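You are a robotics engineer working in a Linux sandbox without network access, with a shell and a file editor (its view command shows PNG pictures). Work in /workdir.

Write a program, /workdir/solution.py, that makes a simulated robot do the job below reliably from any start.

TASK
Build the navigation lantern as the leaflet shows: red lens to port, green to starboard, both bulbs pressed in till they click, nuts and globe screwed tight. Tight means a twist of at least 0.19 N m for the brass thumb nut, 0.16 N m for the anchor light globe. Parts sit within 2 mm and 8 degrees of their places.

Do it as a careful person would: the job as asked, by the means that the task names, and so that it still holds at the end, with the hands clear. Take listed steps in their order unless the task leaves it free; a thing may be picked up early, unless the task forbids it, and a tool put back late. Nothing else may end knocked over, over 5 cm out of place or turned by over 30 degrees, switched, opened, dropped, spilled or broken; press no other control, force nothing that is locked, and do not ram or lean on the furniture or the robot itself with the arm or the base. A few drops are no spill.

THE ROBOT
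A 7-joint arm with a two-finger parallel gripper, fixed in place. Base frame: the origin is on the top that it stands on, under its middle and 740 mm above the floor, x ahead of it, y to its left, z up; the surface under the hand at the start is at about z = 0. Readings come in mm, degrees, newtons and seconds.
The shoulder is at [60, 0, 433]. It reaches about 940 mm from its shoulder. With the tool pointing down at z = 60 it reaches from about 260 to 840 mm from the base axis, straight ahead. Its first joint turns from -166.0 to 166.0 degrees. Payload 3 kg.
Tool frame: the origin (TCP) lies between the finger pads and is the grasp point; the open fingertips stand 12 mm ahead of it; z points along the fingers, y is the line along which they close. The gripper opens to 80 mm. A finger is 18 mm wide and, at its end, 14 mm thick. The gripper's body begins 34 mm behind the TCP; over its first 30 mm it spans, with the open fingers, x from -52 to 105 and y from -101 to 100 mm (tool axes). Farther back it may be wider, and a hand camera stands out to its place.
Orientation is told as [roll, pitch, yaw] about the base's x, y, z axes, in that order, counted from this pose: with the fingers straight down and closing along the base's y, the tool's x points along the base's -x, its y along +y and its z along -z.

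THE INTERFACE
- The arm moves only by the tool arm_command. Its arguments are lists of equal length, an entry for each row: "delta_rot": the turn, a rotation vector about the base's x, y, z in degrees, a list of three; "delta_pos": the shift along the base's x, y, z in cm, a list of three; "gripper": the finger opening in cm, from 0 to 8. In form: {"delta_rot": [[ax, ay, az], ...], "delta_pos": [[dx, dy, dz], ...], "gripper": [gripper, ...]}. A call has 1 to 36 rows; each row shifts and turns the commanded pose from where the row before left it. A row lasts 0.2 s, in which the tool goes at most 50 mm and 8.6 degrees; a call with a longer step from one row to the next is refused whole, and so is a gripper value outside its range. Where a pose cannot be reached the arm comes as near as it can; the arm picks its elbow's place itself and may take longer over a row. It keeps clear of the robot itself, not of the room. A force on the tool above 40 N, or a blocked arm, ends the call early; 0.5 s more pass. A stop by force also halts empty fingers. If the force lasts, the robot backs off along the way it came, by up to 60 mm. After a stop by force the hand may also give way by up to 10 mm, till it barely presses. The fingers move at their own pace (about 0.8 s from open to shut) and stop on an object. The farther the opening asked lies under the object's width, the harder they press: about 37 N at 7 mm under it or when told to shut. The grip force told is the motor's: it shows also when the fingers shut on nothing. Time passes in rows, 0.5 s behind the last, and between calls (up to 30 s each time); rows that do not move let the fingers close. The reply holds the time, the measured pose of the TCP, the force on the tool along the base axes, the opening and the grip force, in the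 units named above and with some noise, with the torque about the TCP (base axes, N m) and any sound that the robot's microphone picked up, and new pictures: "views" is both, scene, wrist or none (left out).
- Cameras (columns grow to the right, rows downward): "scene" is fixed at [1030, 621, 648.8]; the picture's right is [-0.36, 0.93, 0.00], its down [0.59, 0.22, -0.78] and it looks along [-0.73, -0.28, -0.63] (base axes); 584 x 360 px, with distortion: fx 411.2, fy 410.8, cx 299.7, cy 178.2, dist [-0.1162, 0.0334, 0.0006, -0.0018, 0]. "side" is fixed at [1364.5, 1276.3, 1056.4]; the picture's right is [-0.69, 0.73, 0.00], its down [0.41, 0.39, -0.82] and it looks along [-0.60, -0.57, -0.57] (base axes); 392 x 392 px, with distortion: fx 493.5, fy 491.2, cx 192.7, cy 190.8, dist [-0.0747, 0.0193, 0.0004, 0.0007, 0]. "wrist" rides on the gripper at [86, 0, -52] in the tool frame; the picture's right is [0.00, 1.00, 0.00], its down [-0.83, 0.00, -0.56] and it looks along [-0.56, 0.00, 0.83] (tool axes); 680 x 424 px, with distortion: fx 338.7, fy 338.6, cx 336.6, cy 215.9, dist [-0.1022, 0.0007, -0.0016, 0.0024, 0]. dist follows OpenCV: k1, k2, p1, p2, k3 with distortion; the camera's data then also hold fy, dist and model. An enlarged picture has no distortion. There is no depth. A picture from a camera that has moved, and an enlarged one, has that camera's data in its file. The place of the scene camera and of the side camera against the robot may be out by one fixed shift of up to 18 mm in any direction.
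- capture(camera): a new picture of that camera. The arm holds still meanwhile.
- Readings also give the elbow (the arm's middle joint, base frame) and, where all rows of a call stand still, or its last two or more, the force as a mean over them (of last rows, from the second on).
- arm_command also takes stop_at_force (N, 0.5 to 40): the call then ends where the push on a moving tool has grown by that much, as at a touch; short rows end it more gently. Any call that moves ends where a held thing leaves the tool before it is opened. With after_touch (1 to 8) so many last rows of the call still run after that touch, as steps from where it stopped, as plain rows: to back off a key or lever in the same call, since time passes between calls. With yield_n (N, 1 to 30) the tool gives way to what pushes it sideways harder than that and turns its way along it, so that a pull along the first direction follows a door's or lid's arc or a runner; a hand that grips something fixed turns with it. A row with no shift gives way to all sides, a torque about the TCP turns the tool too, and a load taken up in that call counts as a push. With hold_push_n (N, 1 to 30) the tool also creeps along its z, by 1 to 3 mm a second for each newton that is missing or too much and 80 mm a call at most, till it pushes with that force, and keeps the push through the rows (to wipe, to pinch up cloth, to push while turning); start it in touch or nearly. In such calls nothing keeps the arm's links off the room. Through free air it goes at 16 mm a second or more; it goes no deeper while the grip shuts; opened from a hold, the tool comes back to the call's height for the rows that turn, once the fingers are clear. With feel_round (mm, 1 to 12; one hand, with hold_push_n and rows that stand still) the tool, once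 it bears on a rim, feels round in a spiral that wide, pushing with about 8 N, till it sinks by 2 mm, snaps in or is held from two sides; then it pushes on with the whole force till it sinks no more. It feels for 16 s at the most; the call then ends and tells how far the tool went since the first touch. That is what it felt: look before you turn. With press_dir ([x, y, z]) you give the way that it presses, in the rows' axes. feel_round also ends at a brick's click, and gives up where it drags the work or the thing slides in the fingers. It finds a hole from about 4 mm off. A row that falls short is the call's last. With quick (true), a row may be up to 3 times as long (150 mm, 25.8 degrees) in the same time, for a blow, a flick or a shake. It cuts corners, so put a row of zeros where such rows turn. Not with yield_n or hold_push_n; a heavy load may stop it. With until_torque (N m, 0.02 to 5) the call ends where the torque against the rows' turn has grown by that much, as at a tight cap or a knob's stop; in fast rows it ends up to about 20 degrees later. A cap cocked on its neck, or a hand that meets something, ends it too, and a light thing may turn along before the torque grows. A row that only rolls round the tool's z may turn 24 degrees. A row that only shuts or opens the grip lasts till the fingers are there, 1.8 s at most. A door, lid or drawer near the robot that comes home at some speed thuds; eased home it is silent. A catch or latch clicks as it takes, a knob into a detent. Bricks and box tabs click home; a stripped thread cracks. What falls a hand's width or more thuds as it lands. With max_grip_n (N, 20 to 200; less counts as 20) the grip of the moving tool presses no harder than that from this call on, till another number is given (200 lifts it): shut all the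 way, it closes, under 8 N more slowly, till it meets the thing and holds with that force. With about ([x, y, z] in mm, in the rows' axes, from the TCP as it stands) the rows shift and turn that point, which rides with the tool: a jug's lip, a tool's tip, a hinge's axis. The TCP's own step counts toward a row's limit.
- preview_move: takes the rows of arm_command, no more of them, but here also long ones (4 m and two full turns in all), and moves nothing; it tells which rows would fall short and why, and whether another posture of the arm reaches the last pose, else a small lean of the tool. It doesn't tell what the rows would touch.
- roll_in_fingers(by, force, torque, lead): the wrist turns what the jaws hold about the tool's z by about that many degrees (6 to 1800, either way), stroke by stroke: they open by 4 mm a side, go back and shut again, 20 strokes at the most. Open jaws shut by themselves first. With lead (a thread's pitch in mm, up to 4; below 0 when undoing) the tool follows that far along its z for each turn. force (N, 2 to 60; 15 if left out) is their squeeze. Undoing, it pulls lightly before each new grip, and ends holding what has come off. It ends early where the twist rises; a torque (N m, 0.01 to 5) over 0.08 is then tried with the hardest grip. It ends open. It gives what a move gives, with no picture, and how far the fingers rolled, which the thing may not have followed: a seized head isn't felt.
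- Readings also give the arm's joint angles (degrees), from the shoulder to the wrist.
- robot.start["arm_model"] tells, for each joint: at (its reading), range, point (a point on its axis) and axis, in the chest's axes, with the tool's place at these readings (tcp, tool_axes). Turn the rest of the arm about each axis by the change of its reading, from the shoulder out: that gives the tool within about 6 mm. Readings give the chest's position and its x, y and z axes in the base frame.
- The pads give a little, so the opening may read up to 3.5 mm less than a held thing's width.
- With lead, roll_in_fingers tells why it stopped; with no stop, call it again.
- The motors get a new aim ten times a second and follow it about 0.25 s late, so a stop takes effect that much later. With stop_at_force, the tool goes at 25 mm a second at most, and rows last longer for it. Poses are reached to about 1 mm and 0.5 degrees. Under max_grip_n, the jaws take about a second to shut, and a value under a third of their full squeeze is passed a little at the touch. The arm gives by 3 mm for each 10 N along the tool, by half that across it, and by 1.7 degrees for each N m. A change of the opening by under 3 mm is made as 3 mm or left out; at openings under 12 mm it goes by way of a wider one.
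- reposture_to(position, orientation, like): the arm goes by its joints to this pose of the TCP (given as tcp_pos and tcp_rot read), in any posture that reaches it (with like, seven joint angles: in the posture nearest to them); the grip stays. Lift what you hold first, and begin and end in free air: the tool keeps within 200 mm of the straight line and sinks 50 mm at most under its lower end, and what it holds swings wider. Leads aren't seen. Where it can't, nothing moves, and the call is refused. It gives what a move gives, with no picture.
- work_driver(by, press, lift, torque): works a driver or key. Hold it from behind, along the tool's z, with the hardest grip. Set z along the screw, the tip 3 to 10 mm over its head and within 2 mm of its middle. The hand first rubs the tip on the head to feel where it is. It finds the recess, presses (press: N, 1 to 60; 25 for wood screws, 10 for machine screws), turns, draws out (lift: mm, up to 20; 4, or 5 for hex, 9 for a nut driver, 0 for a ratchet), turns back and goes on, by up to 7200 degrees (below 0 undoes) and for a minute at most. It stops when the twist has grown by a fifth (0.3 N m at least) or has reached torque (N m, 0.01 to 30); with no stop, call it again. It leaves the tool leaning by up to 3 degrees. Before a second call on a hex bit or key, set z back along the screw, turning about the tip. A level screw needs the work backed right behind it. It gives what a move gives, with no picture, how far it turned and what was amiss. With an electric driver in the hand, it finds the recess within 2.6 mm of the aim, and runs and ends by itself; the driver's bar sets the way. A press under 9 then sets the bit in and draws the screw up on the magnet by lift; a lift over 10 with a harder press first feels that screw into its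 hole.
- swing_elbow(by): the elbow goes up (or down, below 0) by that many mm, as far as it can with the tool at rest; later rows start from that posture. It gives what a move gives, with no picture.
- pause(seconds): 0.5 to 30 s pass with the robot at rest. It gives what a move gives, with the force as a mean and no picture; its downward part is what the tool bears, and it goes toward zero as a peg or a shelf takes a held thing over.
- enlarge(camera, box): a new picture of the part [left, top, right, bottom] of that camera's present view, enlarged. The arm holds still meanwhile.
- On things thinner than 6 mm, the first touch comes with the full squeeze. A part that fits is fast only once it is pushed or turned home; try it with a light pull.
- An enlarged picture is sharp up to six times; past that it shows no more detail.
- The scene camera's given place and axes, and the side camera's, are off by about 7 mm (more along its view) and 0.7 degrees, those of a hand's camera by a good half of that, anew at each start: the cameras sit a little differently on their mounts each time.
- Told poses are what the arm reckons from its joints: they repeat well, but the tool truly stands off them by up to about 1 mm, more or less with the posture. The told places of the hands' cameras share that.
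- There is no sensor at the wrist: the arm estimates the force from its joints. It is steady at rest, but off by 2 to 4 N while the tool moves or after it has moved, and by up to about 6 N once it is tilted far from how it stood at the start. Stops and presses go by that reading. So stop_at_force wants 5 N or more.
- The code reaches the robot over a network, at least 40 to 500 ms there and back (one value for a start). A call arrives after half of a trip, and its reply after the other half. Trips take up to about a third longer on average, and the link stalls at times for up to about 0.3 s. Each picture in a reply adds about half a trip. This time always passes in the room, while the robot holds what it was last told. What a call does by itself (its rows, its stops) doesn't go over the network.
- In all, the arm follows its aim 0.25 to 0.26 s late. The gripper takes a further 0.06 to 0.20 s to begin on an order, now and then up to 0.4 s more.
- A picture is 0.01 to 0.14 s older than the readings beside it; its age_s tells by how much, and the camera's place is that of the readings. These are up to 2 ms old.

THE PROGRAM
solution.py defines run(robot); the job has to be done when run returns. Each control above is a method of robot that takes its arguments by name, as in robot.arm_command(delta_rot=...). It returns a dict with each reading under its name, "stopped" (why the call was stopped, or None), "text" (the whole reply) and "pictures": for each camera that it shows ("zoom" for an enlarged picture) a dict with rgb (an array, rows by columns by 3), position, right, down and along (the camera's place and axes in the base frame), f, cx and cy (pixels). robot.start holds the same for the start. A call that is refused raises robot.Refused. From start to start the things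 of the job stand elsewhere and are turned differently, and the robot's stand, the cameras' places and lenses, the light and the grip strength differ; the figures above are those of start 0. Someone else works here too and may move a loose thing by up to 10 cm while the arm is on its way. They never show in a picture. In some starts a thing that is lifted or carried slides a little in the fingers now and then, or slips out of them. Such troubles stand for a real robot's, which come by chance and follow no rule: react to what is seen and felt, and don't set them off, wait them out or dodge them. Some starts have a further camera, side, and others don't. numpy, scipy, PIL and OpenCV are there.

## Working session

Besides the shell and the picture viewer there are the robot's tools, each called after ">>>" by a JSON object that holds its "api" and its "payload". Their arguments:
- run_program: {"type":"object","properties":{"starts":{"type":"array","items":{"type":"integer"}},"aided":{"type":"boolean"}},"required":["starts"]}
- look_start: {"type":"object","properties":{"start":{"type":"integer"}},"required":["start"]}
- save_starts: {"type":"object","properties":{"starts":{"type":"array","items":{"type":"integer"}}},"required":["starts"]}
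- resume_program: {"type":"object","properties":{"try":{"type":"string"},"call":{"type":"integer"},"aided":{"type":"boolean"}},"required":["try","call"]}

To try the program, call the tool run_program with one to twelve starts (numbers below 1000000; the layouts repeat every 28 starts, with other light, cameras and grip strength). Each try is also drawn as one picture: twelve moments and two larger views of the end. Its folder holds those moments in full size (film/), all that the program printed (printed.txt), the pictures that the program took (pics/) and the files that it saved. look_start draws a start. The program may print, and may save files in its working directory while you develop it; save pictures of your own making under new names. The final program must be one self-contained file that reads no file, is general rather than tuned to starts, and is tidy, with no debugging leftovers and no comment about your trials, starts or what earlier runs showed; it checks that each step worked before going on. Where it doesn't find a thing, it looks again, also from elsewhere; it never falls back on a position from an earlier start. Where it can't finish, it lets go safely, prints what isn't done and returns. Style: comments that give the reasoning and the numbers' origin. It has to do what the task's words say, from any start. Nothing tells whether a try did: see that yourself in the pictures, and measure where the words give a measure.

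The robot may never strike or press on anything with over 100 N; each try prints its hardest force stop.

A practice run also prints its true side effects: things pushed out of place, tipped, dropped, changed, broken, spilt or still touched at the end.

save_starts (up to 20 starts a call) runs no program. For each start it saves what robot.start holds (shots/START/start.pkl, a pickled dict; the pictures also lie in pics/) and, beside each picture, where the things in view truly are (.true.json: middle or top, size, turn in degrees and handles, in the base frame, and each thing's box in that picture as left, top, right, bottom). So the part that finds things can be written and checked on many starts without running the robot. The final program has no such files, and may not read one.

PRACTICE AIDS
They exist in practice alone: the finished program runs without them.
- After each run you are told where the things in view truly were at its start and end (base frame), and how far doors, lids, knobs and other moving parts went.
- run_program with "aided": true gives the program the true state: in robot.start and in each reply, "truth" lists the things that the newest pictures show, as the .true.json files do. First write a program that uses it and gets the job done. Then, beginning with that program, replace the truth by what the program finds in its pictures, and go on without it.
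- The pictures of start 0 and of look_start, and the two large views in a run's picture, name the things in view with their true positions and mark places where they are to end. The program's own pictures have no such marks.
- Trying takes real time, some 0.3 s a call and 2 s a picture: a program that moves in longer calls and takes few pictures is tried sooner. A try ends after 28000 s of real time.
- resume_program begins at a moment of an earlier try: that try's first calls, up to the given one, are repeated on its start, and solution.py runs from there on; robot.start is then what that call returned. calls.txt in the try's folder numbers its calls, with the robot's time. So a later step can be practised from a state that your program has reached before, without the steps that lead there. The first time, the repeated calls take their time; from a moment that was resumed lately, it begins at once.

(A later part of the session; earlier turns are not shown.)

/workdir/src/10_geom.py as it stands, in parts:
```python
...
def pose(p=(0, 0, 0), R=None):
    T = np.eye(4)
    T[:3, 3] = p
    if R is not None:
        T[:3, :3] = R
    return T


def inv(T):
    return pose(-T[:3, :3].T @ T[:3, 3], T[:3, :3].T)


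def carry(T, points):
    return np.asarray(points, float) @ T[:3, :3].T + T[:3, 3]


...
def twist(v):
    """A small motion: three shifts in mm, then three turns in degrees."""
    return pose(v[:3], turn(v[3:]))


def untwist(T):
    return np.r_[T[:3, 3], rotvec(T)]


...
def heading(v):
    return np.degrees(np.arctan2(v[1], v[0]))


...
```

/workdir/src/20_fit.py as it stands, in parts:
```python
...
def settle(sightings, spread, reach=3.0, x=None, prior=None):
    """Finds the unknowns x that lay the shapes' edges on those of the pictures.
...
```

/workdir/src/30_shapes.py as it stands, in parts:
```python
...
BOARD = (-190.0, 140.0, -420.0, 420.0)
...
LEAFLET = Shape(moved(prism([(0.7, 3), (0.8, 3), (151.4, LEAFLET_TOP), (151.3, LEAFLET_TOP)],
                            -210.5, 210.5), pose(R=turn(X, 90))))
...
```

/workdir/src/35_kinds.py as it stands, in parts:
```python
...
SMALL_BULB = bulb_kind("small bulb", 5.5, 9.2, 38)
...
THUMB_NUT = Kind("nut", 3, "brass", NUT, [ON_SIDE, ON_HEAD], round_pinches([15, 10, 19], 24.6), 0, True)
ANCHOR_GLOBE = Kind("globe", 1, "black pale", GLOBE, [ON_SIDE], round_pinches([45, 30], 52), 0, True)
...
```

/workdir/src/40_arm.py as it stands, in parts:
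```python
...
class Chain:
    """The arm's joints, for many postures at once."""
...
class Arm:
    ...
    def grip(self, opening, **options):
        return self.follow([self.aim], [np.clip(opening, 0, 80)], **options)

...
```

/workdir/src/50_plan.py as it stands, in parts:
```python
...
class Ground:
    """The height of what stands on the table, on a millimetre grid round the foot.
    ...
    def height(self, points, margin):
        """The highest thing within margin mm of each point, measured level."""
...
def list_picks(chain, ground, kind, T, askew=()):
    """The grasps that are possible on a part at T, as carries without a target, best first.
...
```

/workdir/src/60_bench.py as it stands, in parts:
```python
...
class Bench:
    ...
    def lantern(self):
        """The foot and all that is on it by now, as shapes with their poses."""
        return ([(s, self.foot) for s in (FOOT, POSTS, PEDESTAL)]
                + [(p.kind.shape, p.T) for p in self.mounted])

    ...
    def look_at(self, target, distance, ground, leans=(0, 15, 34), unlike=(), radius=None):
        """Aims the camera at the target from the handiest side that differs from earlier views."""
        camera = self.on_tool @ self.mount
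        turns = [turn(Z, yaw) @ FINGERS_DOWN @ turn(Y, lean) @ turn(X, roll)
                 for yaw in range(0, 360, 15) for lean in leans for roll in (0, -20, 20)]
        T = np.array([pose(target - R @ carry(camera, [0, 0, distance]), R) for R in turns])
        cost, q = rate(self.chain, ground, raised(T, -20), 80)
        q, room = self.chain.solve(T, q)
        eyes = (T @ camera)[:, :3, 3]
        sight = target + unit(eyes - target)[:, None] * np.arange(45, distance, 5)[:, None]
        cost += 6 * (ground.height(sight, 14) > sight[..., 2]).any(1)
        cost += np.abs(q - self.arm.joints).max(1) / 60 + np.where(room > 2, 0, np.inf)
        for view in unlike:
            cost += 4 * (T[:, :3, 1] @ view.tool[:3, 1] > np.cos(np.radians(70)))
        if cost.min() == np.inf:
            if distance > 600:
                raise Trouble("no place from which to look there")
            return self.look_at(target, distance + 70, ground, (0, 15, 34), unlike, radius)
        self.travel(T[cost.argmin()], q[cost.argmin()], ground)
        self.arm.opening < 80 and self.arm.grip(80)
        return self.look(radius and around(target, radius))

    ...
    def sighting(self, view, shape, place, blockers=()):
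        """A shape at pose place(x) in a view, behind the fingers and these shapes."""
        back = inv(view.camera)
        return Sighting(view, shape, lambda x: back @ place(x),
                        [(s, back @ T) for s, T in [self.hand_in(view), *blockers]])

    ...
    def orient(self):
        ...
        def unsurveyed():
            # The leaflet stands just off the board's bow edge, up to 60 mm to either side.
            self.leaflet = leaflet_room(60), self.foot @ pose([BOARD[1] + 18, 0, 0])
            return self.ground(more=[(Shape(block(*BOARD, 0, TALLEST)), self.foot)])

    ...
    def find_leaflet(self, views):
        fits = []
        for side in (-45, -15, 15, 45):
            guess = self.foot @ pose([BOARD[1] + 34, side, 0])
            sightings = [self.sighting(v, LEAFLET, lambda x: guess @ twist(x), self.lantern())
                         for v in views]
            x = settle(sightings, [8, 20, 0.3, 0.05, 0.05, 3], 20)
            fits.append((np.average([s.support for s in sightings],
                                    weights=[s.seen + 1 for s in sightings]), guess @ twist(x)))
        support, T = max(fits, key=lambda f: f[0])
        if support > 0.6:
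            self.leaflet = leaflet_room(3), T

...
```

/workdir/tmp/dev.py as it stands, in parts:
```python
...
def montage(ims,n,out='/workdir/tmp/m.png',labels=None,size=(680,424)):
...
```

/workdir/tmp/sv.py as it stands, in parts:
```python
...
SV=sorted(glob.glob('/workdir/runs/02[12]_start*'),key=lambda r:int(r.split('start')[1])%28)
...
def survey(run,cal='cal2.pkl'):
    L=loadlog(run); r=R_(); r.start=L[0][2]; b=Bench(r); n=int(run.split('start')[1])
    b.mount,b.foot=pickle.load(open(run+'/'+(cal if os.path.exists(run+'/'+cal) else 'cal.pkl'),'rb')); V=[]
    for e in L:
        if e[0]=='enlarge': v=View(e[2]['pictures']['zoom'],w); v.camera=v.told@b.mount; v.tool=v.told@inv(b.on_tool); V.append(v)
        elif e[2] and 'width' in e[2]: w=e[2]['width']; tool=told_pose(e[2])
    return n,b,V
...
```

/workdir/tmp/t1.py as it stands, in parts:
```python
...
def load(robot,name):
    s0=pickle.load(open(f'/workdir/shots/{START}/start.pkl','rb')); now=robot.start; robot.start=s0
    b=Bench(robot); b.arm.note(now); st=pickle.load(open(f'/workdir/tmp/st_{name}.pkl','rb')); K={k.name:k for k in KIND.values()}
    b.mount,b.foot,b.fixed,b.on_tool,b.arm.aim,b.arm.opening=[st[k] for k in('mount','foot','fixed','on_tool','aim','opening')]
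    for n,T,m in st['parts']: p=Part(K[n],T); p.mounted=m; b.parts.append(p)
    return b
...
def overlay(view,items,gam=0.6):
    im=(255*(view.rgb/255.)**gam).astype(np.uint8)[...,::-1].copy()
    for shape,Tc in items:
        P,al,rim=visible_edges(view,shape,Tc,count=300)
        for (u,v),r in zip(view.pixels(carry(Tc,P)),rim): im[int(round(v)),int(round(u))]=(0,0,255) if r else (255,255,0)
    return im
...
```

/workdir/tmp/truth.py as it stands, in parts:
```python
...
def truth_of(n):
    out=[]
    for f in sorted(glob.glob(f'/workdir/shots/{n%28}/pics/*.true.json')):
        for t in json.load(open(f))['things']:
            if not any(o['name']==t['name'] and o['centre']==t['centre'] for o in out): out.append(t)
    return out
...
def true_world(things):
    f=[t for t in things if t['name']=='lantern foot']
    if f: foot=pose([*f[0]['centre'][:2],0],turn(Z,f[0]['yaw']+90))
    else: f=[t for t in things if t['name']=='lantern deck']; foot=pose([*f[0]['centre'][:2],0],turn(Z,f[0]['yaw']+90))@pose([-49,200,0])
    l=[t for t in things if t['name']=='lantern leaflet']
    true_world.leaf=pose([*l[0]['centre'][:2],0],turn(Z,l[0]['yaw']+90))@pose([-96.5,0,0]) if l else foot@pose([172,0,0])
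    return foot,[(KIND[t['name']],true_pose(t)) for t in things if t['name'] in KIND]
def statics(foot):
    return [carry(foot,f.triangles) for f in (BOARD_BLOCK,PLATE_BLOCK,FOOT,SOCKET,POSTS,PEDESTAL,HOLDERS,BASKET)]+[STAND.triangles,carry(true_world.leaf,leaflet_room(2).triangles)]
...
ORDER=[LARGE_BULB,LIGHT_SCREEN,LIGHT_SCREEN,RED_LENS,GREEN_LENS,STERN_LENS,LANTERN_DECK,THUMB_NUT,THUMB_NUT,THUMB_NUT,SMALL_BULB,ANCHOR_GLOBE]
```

```bash
cd /workdir && cat tmp/dev.py tmp/truth.py tmp/sv.py tmp/det1.py tmp/plan1.py
```

```text
import pickle,sys,glob,time
for f in sorted(glob.glob('/workdir/src/[0-8]*.py')): exec(compile(open(f).read(),f,'exec'))
np.set_printoptions(precision=2,suppress=True,linewidth=170)
def overlay(view,items,gam=0.6,up=1):
    im=(255*(view.rgb/255.)**gam).astype(np.uint8)[...,::-1].copy()
    if up>1: im=cv2.resize(im,None,fx=up,fy=up,interpolation=cv2.INTER_CUBIC)
    for shape,Tc in items:
        try: P,al,rim=visible_edges(view,shape,Tc,count=500)
        except Exception as e: print(e); continue
        uv=(view.pixels(carry(Tc,P))+.5)*up-.5
        for (u,v),r in zip(uv,rim): im[min(int(round(v)),im.shape[0]-1),min(int(round(u)),im.shape[1]-1)]=(0,0,255) if r else (255,255,0)
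    return im
def montage(ims,n,out='/workdir/tmp/m.png',labels=None,size=(680,424)):
    cs=[]
    for i,im in enumerate(ims):
        s=min(size[0]/im.shape[1],size[1]/im.shape[0])
        if abs(s-1)>.01: im=cv2.resize(im,(int(im.shape[1]*s),int(im.shape[0]*s)),interpolation=cv2.INTER_AREA if s<1 else cv2.INTER_CUBIC)
        c=np.zeros((size[1],size[0],3),np.uint8); c[:im.shape[0],:im.shape[1]]=im[:size[1],:size[0]]
        if labels: cv2.putText(c,str(labels[i]),(4,14),0,0.45,(255,0,255),1)
        cs.append(c)
    while len(cs)%n: cs.append(np.zeros_like(cs[0]))
    cv2.imwrite(out,np.vstack([np.hstack(cs[i:i+n]) for i in range(0,len(cs),n)]))
def loadlog(run):
    import os
    if not os.path.exists(run): run=sorted(glob.glob('/workdir/runs/*'+run+'*'))[-1]
    out=[]
    with open(run+'/log.pkl','rb') as f:
        while True:
            try: e=pickle.load(f)
            except Exception: break
            if e[2] and e[0]!='start':
                for v in e[2].get('pictures',{}).values(): v['rgb']=cv2.imdecode(v['rgb'],1)
            out.append(e)
    return out
def gam(rgb,g=.7): return (255*(rgb[...,::-1]/255.)**g).astype(np.uint8)
import json, glob
KIND={'large lantern bulb':LARGE_BULB,'small lantern bulb':SMALL_BULB,'red side lens':RED_LENS,'green side lens':GREEN_LENS,'white stern lens':STERN_LENS,'light screen':LIGHT_SCREEN,'lantern deck':LANTERN_DECK,'brass thumb nut':THUMB_NUT,'anchor light globe':ANCHOR_GLOBE}
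def truth_of(n):
    out=[]
    for f in sorted(glob.glob(f'/workdir/shots/{n%28}/pics/*.true.json')):
        for t in json.load(open(f))['things']:
            if not any(o['name']==t['name'] and o['centre']==t['centre'] for o in out): out.append(t)
    return out
def true_pose(t):
    k=KIND[t['name']]; x,y,z=t['centre']; lv=9 if t['foot_top_z'][0]>4 else 0
    if t['tilt']>60:
        if 'bulb' in t['name']: return k.resting(1,x,y,9,t['yaw']-90)
        return k.resting(1,x,y,lv,t['yaw'])
    return k.resting(0,x,y,lv,t['yaw']+(90 if 'deck' in t['name'] else 0))
def true_world(things):
    f=[t for t in things if t['name']=='lantern foot']
    if f: foot=pose([*f[0]['centre'][:2],0],turn(Z,f[0]['yaw']+90))
    else: f=[t for t in things if t['name']=='lantern deck']; foot=pose([*f[0]['centre'][:2],0],turn(Z,f[0]['yaw']+90))@pose([-49,200,0])
    l=[t for t in things if t['name']=='lantern leaflet']
    true_world.leaf=pose([*l[0]['centre'][:2],0],turn(Z,l[0]['yaw']+90))@pose([-96.5,0,0]) if l else foot@pose([172,0,0])
    return foot,[(KIND[t['name']],true_pose(t)) for t in things if t['name'] in KIND]
def statics(foot):
    return [carry(foot,f.triangles) for f in (BOARD_BLOCK,PLATE_BLOCK,FOOT,SOCKET,POSTS,PEDESTAL,HOLDERS,BASKET)]+[STAND.triangles,carry(true_world.leaf,leaflet_room(2).triangles)]
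def seats_for(kind,foot,i=0):
    spin=lambda T:[T@pose(R=turn(Z,a)) for a in range(0,360,15)]
    S={LARGE_BULB:spin(pose([0,0,FLOOR])),SMALL_BULB:spin(pose([0,0,DECK_TOP])),LIGHT_SCREEN:[SLOTS[1+i%2]],RED_LENS:[pose([0,0,FLOOR],turn(Z,SECTOR/2))],GREEN_LENS:[pose([0,0,FLOOR],turn(Z,-SECTOR/2))],STERN_LENS:[pose([0,0,FLOOR],turn(Z,180))],LANTERN_DECK:[pose([0,0,DECK_SEAT])],THUMB_NUT:spin(shifted(STUDS[i%3],[0,0,DECK_TOP])),ANCHOR_GLOBE:spin(pose([0,0,DECK_TOP]))}[kind]
    return foot@np.array(S)
ORDER=[LARGE_BULB,LIGHT_SCREEN,LIGHT_SCREEN,RED_LENS,GREEN_LENS,STERN_LENS,LANTERN_DECK,THUMB_NUT,THUMB_NUT,THUMB_NUT,SMALL_BULB,ANCHOR_GLOBE]
exec(open('/workdir/tmp/dev.py').read()); exec(open('/workdir/tmp/truth.py').read())
import os
SV=sorted(glob.glob('/workdir/runs/02[12]_start*'),key=lambda r:int(r.split('start')[1])%28)
class R_: pass
def survey(run,cal='cal2.pkl'):
    L=loadlog(run); r=R_(); r.start=L[0][2]; b=Bench(r); n=int(run.split('start')[1])
    b.mount,b.foot=pickle.load(open(run+'/'+(cal if os.path.exists(run+'/'+cal) else 'cal.pkl'),'rb')); V=[]
    for e in L:
        if e[0]=='enlarge': v=View(e[2]['pictures']['zoom'],w); v.camera=v.told@b.mount; v.tool=v.told@inv(b.on_tool); V.append(v)
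        elif e[2] and 'width' in e[2]: w=e[2]['width']; tool=told_pose(e[2])
    return n,b,V
def err(kind,T,parts):
    c=[(np.linalg.norm(carry(T,kind.shape.middle)-carry(U,k.shape.middle)),k,U) for k,U in parts]; d,k,U=min(c,key=lambda c:c[0])
    e='' if k is kind else ' WRONG(%s)'%k.name
    if k is kind and bool(kind.rest_of(T))!=bool(kind.rest_of(U)): e+=' REST'
    if k is kind and not kind.turned and not kind.rest_of(U):
        y=np.linalg.norm(rotvec(inv(T)@U))
        if y>8: e+=' yaw%.0f'%y
    if d>4.5: e+=' d%.0f'%d
    return e
exec(open('/workdir/tmp/sv.py').read())
for run in [SV[int(a)] for a in sys.argv[1:]]:
    n,b,V=survey(run); F,parts=true_world(truth_of(n)); t0=time.time()
    b.leaflet=leaflet_room(60),b.foot@pose([158,0,0]); b.find_leaflet(V); t1=time.time()
    for v in V[:0:-1]: b.notice(v)
    miss=[k.name for k in KINDS if sum(p.kind is k for p in b.loose)<k.count]
    print(n,'%.0f+%.0fs'%(t1-t0,time.time()-t1),untwist(inv(true_world.leaf)@b.leaflet[1])[[0,1,5]].round(),'miss',miss,[p.kind.name+e+' s%.1f'%p.sharp for p in b.loose for e in [err(p.kind,p.T,parts)] if e],flush=True)
exec(open('/workdir/tmp/dev.py').read()); exec(open('/workdir/tmp/truth.py').read())
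for n in [int(a) for a in sys.argv[1:]]:
    s=pickle.load(open(f'/workdir/shots/{n}/start.pkl','rb')); chain=Chain(s)
    foot,parts=true_world(truth_of(n)); parts=[list(p)+[False] for p in parts]; st=statics(foot); out=[]; t0=time.time()
    for i,kind in enumerate(ORDER):
        c=[p for p in parts if p[0] is kind and not p[2]]
        if not c: out.append(kind.name+':missing'); continue
        p=c[0]; g=Ground(foot,st+[carry(o[1],o[0].shape.triangles) for o in parts if o is not p]); seats=seats_for(kind,foot,i)
        txt=''
        for _ in range(4):
            m=choose_carry(chain,g,foot,kind,p[1],seats) or choose_carry(chain,g,foot,kind,p[1],seats,list_picks(chain,g,kind,p[1],(-15,15,-30,30,-45,45)))
            if m is None: txt+='FAIL%s'%carry(inv(foot)@p[1],kind.shape.middle).round(); break
            ta=angle((p[1]@m.grasp)[:3,2],-Z); tb=angle((m.target@m.grasp)[:3,2],-Z)
            if m.cost>(8 if m.final else 13) or (not m.final and (m.touch or m.cost>6) and not("bulb" in kind.name and _==0)): txt+='(%d>%d w%d%s a%d c%.0f)'%(round(ta),round(tb),m.width,'T'*int(m.touch),np.linalg.norm(rotvec(inv(m.reach)@m.grasp)),m.cost)
            p[1]=m.target
            if m.final: break
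        p[1]=seats[0]; p[2]=True
        if txt: out.append(kind.name+txt)
    print(n,'%.0fs'%(time.time()-t0),' '.join(out),flush=True)
```

```bash
cd /workdir && cat > tmp/leaf1.py <<'EOF'
exec(open('/workdir/tmp/sv.py').read())
ims=[]
for run in SV:
    n=int(run.split('start')[1])
    if n not in [int(a) for a in sys.argv[1:]]: continue
    n,b,V=survey(run); F,parts=true_world(truth_of(n))
    out=[]
    for side in (-60,-45,-30,-15,0,15,30,45,60):
        guess = b.foot @ pose([BOARD[1] + 34, side, 0])
        S = [b.sighting(v, LEAFLET, lambda x: guess @ twist(x), b.lantern()) for v in V]
        x = settle(S, [8, 20, 0.3, 0.05, 0.05, 3], 12)
        out.append('%s %.2f'%(untwist(inv(true_world.leaf)@guess@twist(x))[[0,1,5]].round(),np.average([s.support for s in S],weights=[s.seen+1 for s in S])))
    print(n,untwist(inv(b.foot)@true_world.leaf)[[0,1,5]].round(),' | '.join(out))
    for v in (V[0],V[1],V[5],V[6]): ims.append(overlay(v,[(LEAFLET,inv(v.camera)@true_world.leaf)]))
montage(ims,4,size=(450,280))
EOF
python tmp/leaf1.py 28 33 41 7
```

```text
28 [172.   0.  -0.] [ -3. -67.   1.] 0.61 | [ -0. -36.  -1.] 0.52 | [ -4. -38.   1.] 0.67 | [ -0. -14.  -1.] 0.43 | [-5.  4.  1.] 0.79 | [-6. 13.  1.] 0.98 | [ 0. 25. -1.] 0.72 | [ 1. 58. -1.] 0.53 | [-6. 57.  1.] 0.77
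33 [172.   0.   0.] [ -3. -55.  -1.] 0.52 | [ -3. -42.   0.] 0.65 | [ -5. -32.   1.] 0.71 | [ -3. -25.  -1.] 0.74 | [-3. 10. -1.] 0.59 | [-2. 14. -0.] 0.48 | [-2. 29. -0.] 0.49 | [-2. 47. -0.] 0.52 | [-1. 61. -0.] 0.51
7 [171.  -2.  -0.] [  6. -63.   2.] 0.67 | [  5. -43.   2.] 0.68 | [  5. -33.   2.] 0.68 | [  4. -17.   2.] 0.67 | [3. 1. 2.] 0.82 | [3. 9. 2.] 0.99 | [ 3. 20.  2.] 0.77 | [ 1. 53.  2.] 0.78 | [ 1. 53.  2.] 0.78
41 [172.  -2.  -0.] [ -1. -59.  -1.] 0.46 | [ -4. -35.   1.] 0.63 | [ -6. -32.   1.] 0.66 | [ -1. -24.   0.] 0.65 | [-6. 10.  1.] 0.51 | [-6. 13.  1.] 0.56 | [-6. 30.  1.] 0.53 | [-6. 47.  1.] 0.54 | [-7. 60.  1.] 0.54
```

```bash
cd /workdir && (python tmp/plan1.py 0 1 2 3 4 5 6 7 8 9 10 11 12 13 > tmp/p1.txt 2>&1; python tmp/plan1.py 14 15 16 17 18 19 20 21 22 23 24 26 27 > tmp/p2.txt 2>&1) ; cat tmp/p1.txt tmp/p2.txt
```

```text
0 3s large bulb(45>45 w24 a0 c8)
1 4s large bulb(24>68 w24 a0 c11) green lens(23>23 w4 a0 c7)
2 4s large bulb(24>68 w24 a7 c14) nut(38>38 w24 a0 c7)
3 4s red lens(22>22 w4 a0 c9) green lens(23>23 w4 a0 c10)
4 3s large bulb(22>68 w24 a0 c18)
5 5s large bulb(30>60 w24 a0 c9) screen(7>7 w27 a44 c10) green lens(8>8 w4 a0 c9) small bulbFAIL[-149. -240.   18.]
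6 4s large bulb(31>60 w24 a7 c9)
7 6s large bulb(45>45 w24 a0 c10)
8 3s small bulb(22>68 w18 a0 c9)
9 4s screen(13>13 w27T a12 c11)(32>60 w27T a12 c16) small bulb(22>68 w18 a0 c9)
10 5s large bulb(22>68 w24 a0 c10)
11 4s large bulb(30>60 w24 a0 c8) red lens(37>37 w4T a0 c14) small bulb(30>60 w18 a0 c8)
12 3s large bulb(31>60 w24 a0 c12)
13 6s large bulb(30>60 w24 a0 c10) nutFAIL[-150. -309.   16.]
14 4s large bulb(31>60 w24 a7 c9)
15 4s large bulb(30>60 w24 a0 c9)
16 6s red lens(30>60 w58T a0 c15)
17 5s large bulb(45>45 w24 a0 c8) small bulb(22>68 w18 a0 c9)
18 5s red lens(0>0 w45 a0 c6)(30>60 w58T a0 c15) nut(38>38 w24 a0 c6) small bulb(45>45 w18 a0 c12)
19 8s large bulb(45>45 w24T a15 c16) screen(30>30 w27 a0 c7) small bulb(45>45 w18 a0 c9)
20 3s large bulb(45>45 w24 a0 c9)
21 5s large bulb(45>45 w24 a0 c10) small bulb(27>23 w18T a45 c17)(45>45 w18 a0 c9)
22 6s large bulb(22>68 w24 a0 c10) nut(38>38 w24 a0 c6)
23 2s nutFAIL[-131. -318.   16.]
24 4s large bulb(38>52 w24 a0 c8) small bulb(22>68 w18 a0 c9)
26 7s large bulb(30>60 w24 a0 c9) green lens(15>15 w45T a14 c13)(30>60 w58T a0 c16) small bulb(30>60 w18 a0 c9)
27 3s large bulb(30>60 w24 a0 c9)
```

View /workdir/tmp/m.png

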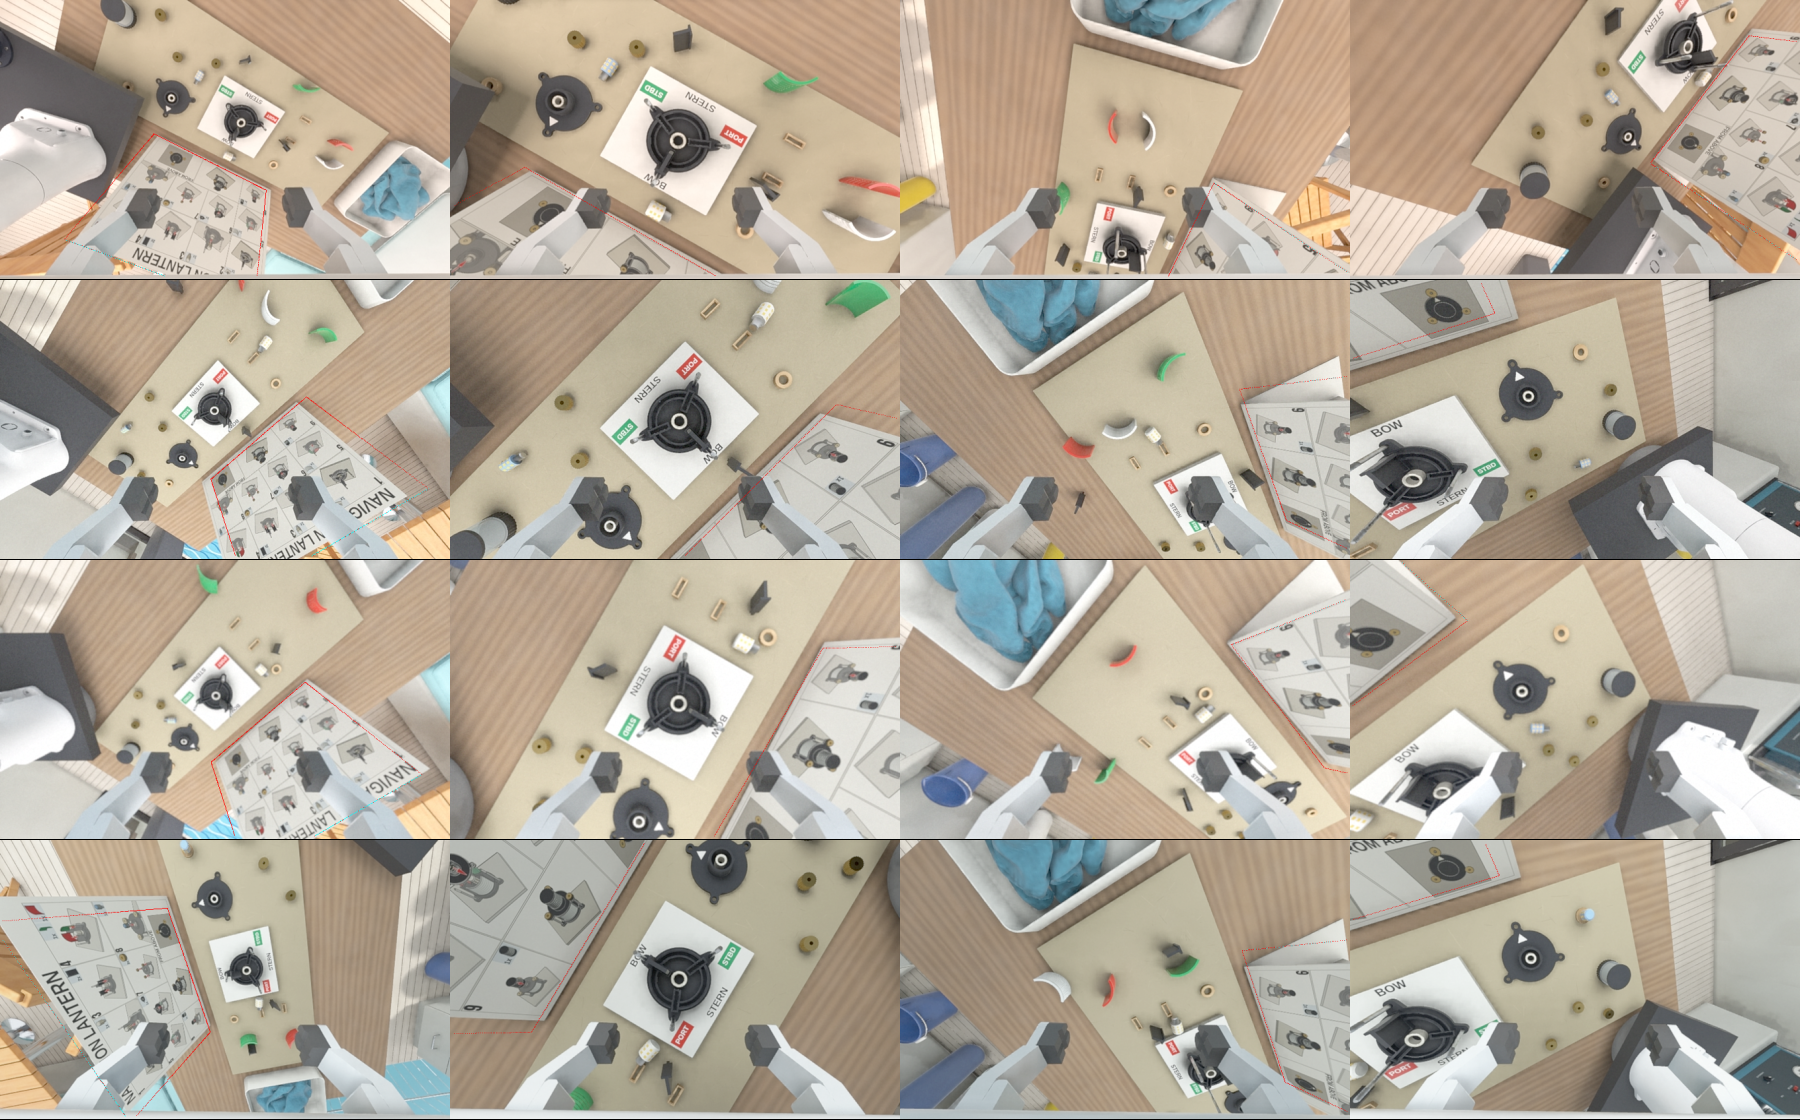

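```bash
cd /workdir && cat > tmp/leaf1.py <<'EOF'
exec(open('/workdir/tmp/sv.py').read())
ims=[]
for run in SV:
    n=int(run.split('start')[1])
    if n not in [int(a) for a in sys.argv[1:]]: continue
    n,b,V=survey(run); F,parts=true_world(truth_of(n))
    out=[];fits=[]
    for side in (-45,-15,15,45):
        guess = b.foot @ pose([BOARD[1] + 34, side, 0])
        S = [b.sighting(v, LEAFLET, lambda x: guess @ twist(x), b.lantern()) for v in V]
        x = settle(S, [8, 20, 0.3, 0.05, 0.05, 3], 20)
        sup=np.average([s.support for s in S],weights=[s.seen+1 for s in S]); fits.append((sup,guess@twist(x)))
        out.append('%s %.2f'%(untwist(inv(b.foot)@guess@twist(x))[[0,1,5]].round(),sup))
    print(n,' | '.join(out)); T=max(fits,key=lambda f:f[0])[1]
    for v in (V[0],V[1],V[5],V[6]): ims.append(overlay(v,[(LEAFLET,inv(v.camera)@T)]))
montage(ims,4,size=(450,280))
EOF
python tmp/leaf1.py 33 41 49
```

```text
33 [160. -30.  -1.] 0.99 | [160. -30.  -1.] 0.99 | [161.  13.  -1.] 0.73 | [161.  47.  -1.] 0.68
41 [162. -30.  -0.] 0.92 | [162. -30.  -0.] 0.92 | [163.  12.  -0.] 0.67 | [163.  47.  -0.] 0.67
49 [169. -30.  -3.] 0.99 | [169. -30.  -3.] 0.99 | [172.  14.  -3.] 0.74 | [174.  48.  -3.] 0.65
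```

View /workdir/tmp/m.png

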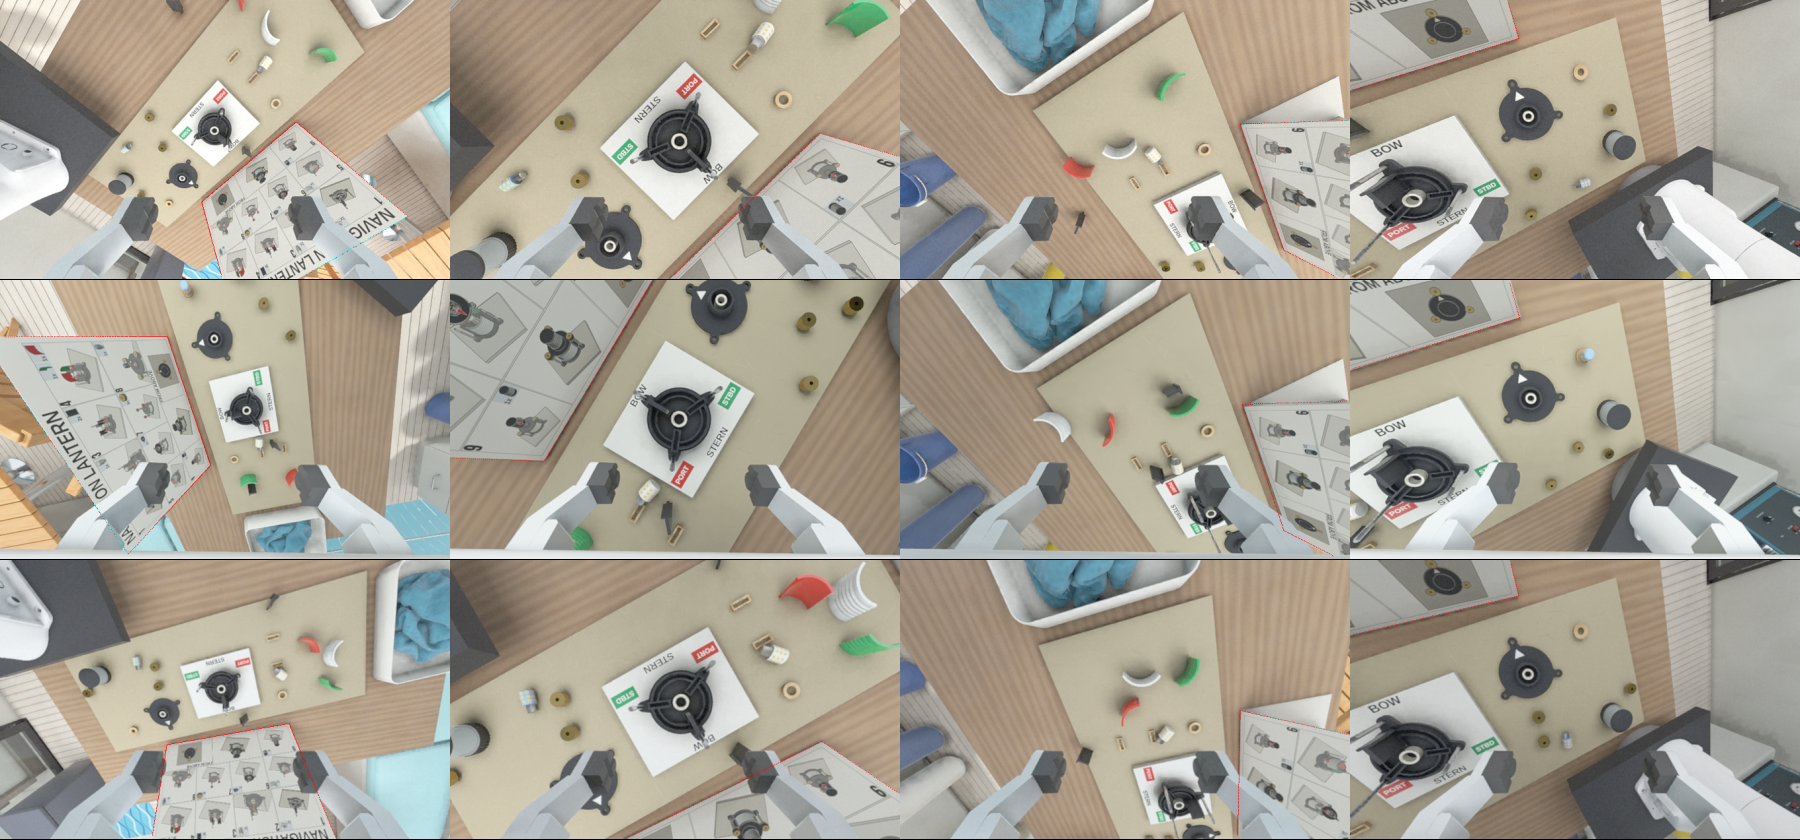

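```bash
cd /workdir && sed -i 's/        if support > 0.6:\n            self.leaflet/XX/' src/60_bench.py && python - <<'EOF'
import re
p='/workdir/src/60_bench.py'; s=open(p).read()
s=s.replace("""        if support > 0.6:
            self.leaflet""","""        if support > 0.8:
            self.leaflet""").replace("BOARD[1] + 18, 0, 0","BOARD[1] + 14, 0, 0").replace("BOARD[1] + 34, side","BOARD[1] + 30, side")
s=s.replace("""        self.arm.opening < 80 and self.arm.grip(80)
""","""        if self.arm.opening < 80:
            self.arm.grip(80)
""")
open(p,'w').write(s)
EOF
cat > tmp/near.py <<'EOF'
exec(open('/workdir/tmp/dev.py').read()); exec(open('/workdir/tmp/truth.py').read())
for n in range(28):
    if n==25: continue
    foot,parts=true_world(truth_of(n)); out=[]
    for k,T in parts:
        m=carry(T,k.shape.middle); d=max(m[0]-147,m[1]-216,-130-m[1])
        if d<45: out.append('%s %s d%.0f'%(k.name,m.round(),d))
    print(n,foot[:2,3].round(),round(heading(foot[:3,0])),out)
EOF
python tmp/near.py
```

```text
0 [395. 280.] -90 []
1 [  53. -506.] -135 ['globe [-133. -170.   34.] d40']
2 [320. 395.] 0 ['nut [170.  83.  16.] d23']
3 [ 320. -205.] 0 ['screen [ 184. -152.   32.] d37', 'red lens [164. 102.  32.] d17', 'green lens [188. -70.  32.] d41']
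4 [395. 280.] -90 []
5 [320. 395.] 0 ['small bulb [171. 155.  18.] d24']
6 [395. 280.] -90 []
7 [506.  53.] -45 []
8 [395. 280.] -90 []
9 [395. 280.] -90 []
10 [  53. -506.] -135 []
11 [395. 280.] -90 []
12 [395. 280.] -90 []
13 [505.  53.] -45 ['nut [180. -59.  16.] d33']
14 [395. 280.] -90 []
15 [395. 280.] -90 []
16 [506.  53.] -45 []
17 [395. 280.] -90 []
18 [320. 395.] 0 ['nut [158. 222.  16.] d11']
19 [ 395. -320.] -90 []
20 [395. 280.] -90 []
21 [320. 395.] 0 []
22 [506.  53.] -45 ['nut [190. -73.  16.] d43']
23 [320. 395.] 0 ['nut [189.  77.  16.] d42']
24 [395. 280.] -90 []
26 [320. 395.] 0 []
27 [395. 280.] -90 []
```

```bash
cd /workdir && cat > tmp/plan2.py <<'EOF'
exec(open('/workdir/tmp/dev.py').read()); exec(open('/workdir/tmp/truth.py').read())
ims=[]
for n,kind,pt in ((5,SMALL_BULB,(171,155)),(13,THUMB_NUT,(180,-59)),(23,THUMB_NUT,(189,77))):
    s=pickle.load(open(f'/workdir/shots/{n}/start.pkl','rb')); chain=Chain(s)
    foot,parts=true_world(truth_of(n)); st=statics(foot)
    p=min(parts,key=lambda p:np.linalg.norm(carry(p[1],p[0].shape.middle)[:2]-pt))
    late=[o for o in parts if o is not p and ORDER.index(o[0])>=ORDER.index(kind)]
    print(n,[(o[0].name,carry(o[1],o[0].shape.middle)[:2].round()) for o in late], p[1][:3,2])
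    for name,oth in (('all',late),('noglobe',[o for o in late if o[0] is not ANCHOR_GLOBE]),('none',[])):
        g=Ground(foot,st+[carry(o[1],o[0].shape.triangles) for o in oth])
        print('  ',name,len(list_picks(chain,g,kind,p[1])),len(list_picks(chain,g,kind,p[1],(-15,15,-30,30,-45,45))))
    g=Ground(foot,st+[carry(o[1],o[0].shape.triangles) for o in late+[p]])
    xs,ys=np.meshgrid(np.arange(-50,400,1.),np.arange(300,-200,-1.)); h=g.height(np.dstack([xs,ys,0*xs]),1)
    ims.append(cv2.applyColorMap(np.uint8(np.clip(h*2.3,0,255)),cv2.COLORMAP_JET))
print(chain.low,chain.high)
montage(ims,3,size=(450,500))
EOF
python tmp/plan2.py
```

```text
5 [('globe', array([231.,  50.]))] [ 0.87 -0.5   0.  ]
   all 0 0
   noglobe 0 5
   none 0 5
13 [('small bulb', array([ 332., -226.])), ('nut', array([284.,  49.])), ('nut', array([262., -52.])), ('globe', array([ 228., -149.]))] [0. 0. 1.]
   all 0 0
   noglobe 10 70
   none 24 168
23 [('small bulb', array([395.,  75.])), ('nut', array([185., 292.])), ('nut', array([258., 226.])), ('globe', array([301.,  78.]))] [0. 0. 1.]
   all 0 0
   noglobe 25 175
   none 25 175
[-164.  -99. -164.    6. -164.  -33. -209.] [164.  99. 164. 174. 164. 179. 119.]
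```

View /workdir/tmp/m.png

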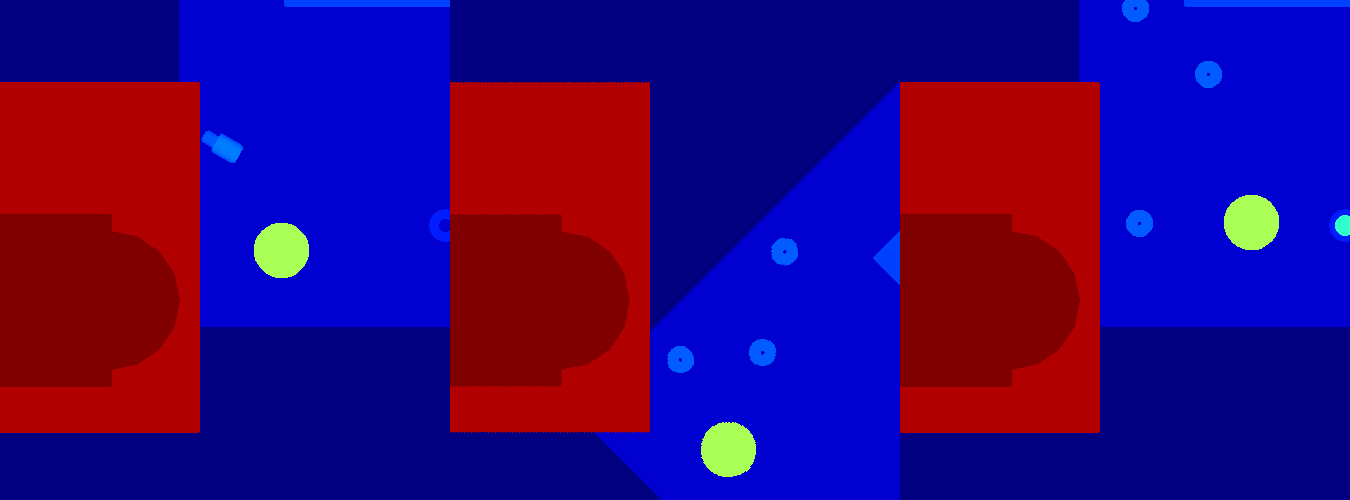

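```bash
cd /workdir; cat tmp/t1.py; cat tmp/t1e.py
```

```text
START=20
import os,json
exec(open('/workdir/tmp/truth.py').read())
def save(b,name):
    st=dict(mount=b.mount,foot=b.foot,fixed=b.fixed,parts=[(p.kind.name,p.T,p.mounted) for p in b.parts],on_tool=b.on_tool,aim=b.arm.aim,opening=b.arm.opening)
    pickle.dump(st,open(f'/workdir/tmp/st_{name}.pkl','wb')); print('saved',name,'call',b.robot.n); b.robot.say('STATE',name)
def load(robot,name):
    s0=pickle.load(open(f'/workdir/shots/{START}/start.pkl','rb')); now=robot.start; robot.start=s0
    b=Bench(robot); b.arm.note(now); st=pickle.load(open(f'/workdir/tmp/st_{name}.pkl','rb')); K={k.name:k for k in KIND.values()}
    b.mount,b.foot,b.fixed,b.on_tool,b.arm.aim,b.arm.opening=[st[k] for k in('mount','foot','fixed','on_tool','aim','opening')]
    for n,T,m in st['parts']: p=Part(K[n],T); p.mounted=m; b.parts.append(p)
    return b
def setup(robot):
    b=Bench(robot); b.foot,parts=true_world(truth_of(START)); b.parts=[Part(*p) for p in parts]; b.fixed=statics(b.foot)
    g=b.ground(); views=[]; used=[]
    for leans,d in (((34,),260),((0,),220),((0,),220),((0,),220)):
        T,c,q=b.viewpoints(g,carry(b.foot,[0,0,30]),d,leans)
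        for u in used: c=c+10*(np.array([angle(t[:3,1],u[:3,1]) for t in T])<70)
        i=c.argmin(); used.append(T[i]); b.travel(T[i],q[i],g); views.append(b.look())
    print('cal',b.calibrate(views,12),untwist(b.mount),untwist(b.foot)); b.fixed=statics(b.foot)
    return b
def others(b,part): return [(p.kind.shape,p.T) for p in b.parts if p is not part and np.linalg.norm(p.middle()-part.middle())<130]+[(FOOT,b.foot),(POSTS,b.foot)]
def snap(b,v,items,name):
    snap.n=getattr(snap,'n',0)+1
    cv2.imwrite('o%02d_%s.png'%(snap.n,name),overlay(v,[(s,inv(v.camera)@T) for s,T in items]))
def overlay(view,items,gam=0.6):
    im=(255*(view.rgb/255.)**gam).astype(np.uint8)[...,::-1].copy()
    for shape,Tc in items:
        P,al,rim=visible_edges(view,shape,Tc,count=300)
        for (u,v),r in zip(view.pixels(carry(Tc,P)),rim): im[int(round(v)),int(round(u))]=(0,0,255) if r else (255,255,0)
    return im
def take(b,part,seats):
    arm=b.arm; kind=part.kind
    if kind.rest_of(part.T) and not getattr(part,'seen',0):
        g=b.ground(); T,c,q=b.viewpoints(g,part.middle(),200); i=c.argmin(); b.travel(T[i],q[i],g); v=b.look(part.middle()+np.array([[a,c,0] for a in(-45,45) for c in (-45,45)]))
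        fits=[b.fit([v],kind.shape,about(part.middle(),[0,0,0,0,0,a])@part.T,[3,3,.4,.05,.05,15],6,others(b,part)) for a in range(0,360,30)]
        part.T,sup=max(fits,key=lambda f:f[1]); print('found',sup); part.seen=1; part.T=kind.levelled(part.T)
    g=b.ground(part); m=choose_carry(b.chain,g,b.foot,kind,part.T,seats)
    hover=shifted(part.T@m.grasp,[0,0,55]); q=b.chain.solve(hover,m.pick_q)[0][0]
    b.travel(hover,q,b.ground()); arm.grip(opening_for(m.width))
    v=b.look(carry(part.T,kind.shape.middle)+np.array([[a,c,0] for a in(-45,45) for c in (-45,45)]))
    T,sup=b.fit([v],kind.shape,part.T,[3,3,.4,.05,.05,.01 if kind.turned and kind.rest_of(part.T)==0 else 5],7 if kind.rest_of(part.T) else 4,others(b,part))
    print(kind.name,'pick fit %.2f'%sup,untwist(T@inv(part.T))[3:],(T-part.T)[:3,3],'w',m.width,'final',m.final); snap(b,v,[(kind.shape,T)],'pick')
    T=part.T=kind.levelled(T); tool=T@m.grasp
    arm.line(shifted(tool,[0,0,25])); arm.line(tool,6,stop_at_force=8)
    arm.grip(0,max_grip_n=30); print('  grip',arm.width,arm.reply['grasp_force']); assert arm.width>m.width-4
    arm.line(shifted(tool,[0,0,30]),15)
    return m,g
def inhand(b,part,G,v,bl=()):
    T0=v.told@inv(b.on_tool)@inv(G); R=T0[:3,:3]@G[:3,:3]; tool=T0@G
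    sh=part.kind.shape
    s=Sighting(v,sh,lambda x: inv(v.camera)@tool@twist(x)@inv(G),[b.hand_in(v)]+[(s,inv(v.camera)@U) for s,U in bl])
    x=settle([s],[2,.5,1,.3,2,.01 if part.kind.turned and G[2,2]<-.99 else 1],3)
    print('  in hand %.2f'%s.support,x)
    return tool@twist(x)@inv(G)
def put(b,part,m,g):
    arm=b.arm; kind=part.kind; load=carry(inv(m.grasp),kind.cloud[::4])
    tool=m.target@m.grasp
    top=max(g.height(carry(m.target,kind.cloud),14).max(),m.target[2,3]+5) if m.final else m.target[2,3]
    rise=top+14-m.target[2,3]
    hover=shifted(tool,[0,0,rise]); b.travel(hover,b.chain.solve(hover,m.put_q)[0][0],g,load)
    v=b.look(); T=inhand(b,part,m.grasp,v); target=m.target; items=[(kind.shape,T)]
    if m.final:
        S=b.foot_sightings(v,lambda x: inv(v.camera)@b.foot@twist(x),[(kind.shape,inv(v.camera)@T)]+[(p.kind.shape,inv(v.camera)@p.T) for p in b.parts if p.mounted])
        x=settle(S,[1,1,.7,.1,.1,.2],2.5); F=b.foot@twist(x); print('  foot',x,[round(float(s.support),2) for s in S],[s.seen for s in S])
        target=F@inv(b.foot)@target; items+=[(PLATE,F),(LABELS,F),(POSTS,F),(SOCKET,F)]
    snap(b,v,items,'hand')
    G=inv(T)@arm.tool
    if kind.turned and kind.rest_of(target)==0:
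        R=(arm.aim@inv(G))[:3,:3]; a=np.cross(R[:,2],Z); target=pose(target[:3,3],turn(unit(a),angle(R[:,2],Z))@R)
    return target,G
def settle_at(arm,T):
    for k in range(4):
        arm.line(T,15); e=(arm.tool-T)[:3,3]
        if np.hypot(*e[:2])<.25: break
        arm.line(shifted(T,[0,0,4]))
    print('  settled',k,e)
def mount(b,kind,i=0,down=None):
    arm=b.arm; part=[p for p in b.parts if p.kind is kind and not p.mounted][0]; seats=seats_for(kind,b.foot,i)
    for _ in range(4):
        m,g=take(b,part,seats); target,G=put(b,part,m,g); tool=target@G
        if m.final: break
        arm.line(shifted(tool,[0,0,6])); arm.line(shifted(tool,[0,0,-3]),1.5,stop_at_force=5); print('  set down',bool(arm.stopped),(arm.tool-tool)[:3,3],arm.force)
        arm.rest(); arm.grip(release_for(m.width)); arm.line(shifted(arm.aim,[0,0,40]),15); part.T=kind.levelled(target)
    arm.line(pose([*tool[:2,3],arm.aim[2,3]],tool[:3,:3]))
    part.T=target; part.mounted=True
    return part,m,tool
def push(b,m,tool,entry,force=10,over=3):
    arm=b.arm
    settle_at(arm,shifted(tool,[0,0,entry+2]))
    arm.line(shifted(tool,[0,0,-over]),1.5,stop_at_force=force); print('  push',bool(arm.stopped),(arm.tool-tool)[:3,3],arm.force)
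    arm.rest(); print('  rest',(arm.tool-tool)[:3,3],arm.force)
def leave(b,m):
    arm=b.arm; arm.grip(release_for(m.width)); arm.line(shifted(arm.aim,[0,0,45]),15)
def feel(b,tool,r=2,f=8):
    arm=b.arm; arm.follow([arm.aim]*2,hold_push_n=f,feel_round=r); print('  feel',(arm.tool-tool)[:3,3],arm.force,arm.stopped)
def roll(b,**kw):
    arm=b.arm; r=b.robot.roll_in_fingers(**kw); arm.note(r); arm.aim=arm.tool; arm.opening=arm.width
    print('  roll',kw,'->',r.get('fingers rolled'),r.get('strokes'),r['stopped'],arm.heard,(inv(b.foot)@arm.tool)[:3,3],arm.width); return r
def gap(b,i):
    v=b.look(); D,s=b.fit([v],DECK,b.foot@pose([0,0,DECK_SEAT]),[1,1,1,1,1,.5],3)
    best=max([b.fit([v],NUT,b.foot@STUDS[i]@pose([0,0,z]),[1,1,3,.2,.2,.01],3) for z in (96,99,102,105)],key=lambda f:f[1])
    g=(inv(D)@best[0])[2,3]-4; print('  deck',untwist(inv(b.foot)@D),round(s,2),'nut',(inv(b.foot@STUDS[i])@best[0])[:3,3],round(best[1],2),'gap %.2f'%g); return g
def yawof(b,i,name='brass thumb nut'):
    r=b.robot.capture(camera='wrist'); p=carry(b.foot@STUDS[i],[0,0,100])
    t=min([t for t in r['truth'] if t['name']==name],key=lambda t:np.linalg.norm(t['centre']-p)); return t['yaw'],t['centre'][2]
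def spin(arm,by,step,**kw):
    n=int(abs(by)/step); return arm.follow([arm.aim@pose(R=turn(Z,by*k/n)) for k in range(1,n+1)],**kw)
exec(open('/workdir/tmp/t1.py').read())
def feel(b,tool,r=2,f=8):
    arm=b.arm; arm.follow([arm.aim]*2,hold_push_n=f,feel_round=r); print('  feel',(arm.tool-tool)[:3,3],arm.force,arm.stopped)
def roll(b,**kw):
    arm=b.arm; r=b.robot.roll_in_fingers(**kw); arm.note(r); arm.aim=arm.tool; arm.opening=arm.width
    print('  roll',kw,'->',r.get('fingers rolled'),r.get('strokes'),r['stopped'],arm.heard,(inv(b.foot)@arm.tool)[:3,3],arm.width); return r
def gap(b,i):
    v=b.look(); D,s=b.fit([v],DECK,b.foot@pose([0,0,DECK_SEAT]),[1,1,1,1,1,.5],3)
    best=max([b.fit([v],NUT,b.foot@STUDS[i]@pose([0,0,z]),[1,1,3,.2,.2,.01],3) for z in (96,99,102,105)],key=lambda f:f[1])
    g=(inv(D)@best[0])[2,3]-4; print('  deck',untwist(inv(b.foot)@D),round(s,2),'nut',(inv(b.foot@STUDS[i])@best[0])[:3,3],round(best[1],2),'gap %.2f'%g); return g
def run(robot):
    robot=Spy(robot); b=load(robot,'lens'); arm=b.arm
    part,m,tool=mount(b,LANTERN_DECK); push(b,m,tool,16,10); 
    if arm.tool[2,3]-tool[2,3]>2: feel(b,tool)
    leave(b,m); save(b,'deck'); tools=[]
    for i in range(3):
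        part,m,tool=mount(b,THUMB_NUT,i); push(b,m,tool,13,6)
        if arm.tool[2,3]-tool[2,3]>8: feel(b,tool)
        g=gap(b,i)
        for k in range(6):
            roll(b,by=float(min(720,(g-1.2)*360)),lead=1.0,force=15); g=gap(b,i)
            if g<1.45: break
        tools.append((arm.aim,arm.joints)); arm.line(raised(arm.aim,40))
    save(b,'nuts'); pickle.dump(tools,open('/workdir/tmp/st_nuttools.pkl','wb'))
    for torque in (0.08,0.25):
      for i in range(3):
        T=pose(carry(b.foot@STUDS[i],[0,0,DECK_SEAT+19.5]),turn(Z,heading(tools[i][0][:3,1])-90)@FINGERS_DOWN)
        b.travel(raised(T,40),b.chain.solve(raised(T,40))[0][0],b.ground()); arm.line(T,10)
        roll(b,by=720,lead=1.0,force=15,torque=torque); gap(b,i); arm.line(raised(arm.aim,40))
    save(b,'tight')
    part,m,tool=mount(b,SMALL_BULB); save(b,'smallhover'); push(b,m,tool,13,10); print(arm.heard)
    arm.line(raised(tool,-9),1.0,stop_at_force=30); print('press',(arm.tool-tool)[:3,3],arm.force,arm.heard,arm.stopped)
    leave(b,m); b.look(); save(b,'small')
    part,m,tool=mount(b,ANCHOR_GLOBE); save(b,'globehover'); push(b,m,tool,15,6); feel(b,tool); b.look()
    for k in range(4):
        r=roll(b,by=360,lead=2.0,force=15,torque=0.21); b.look()
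        if r['stopped']: break
    arm.line(raised(arm.aim,50)); b.look()
```

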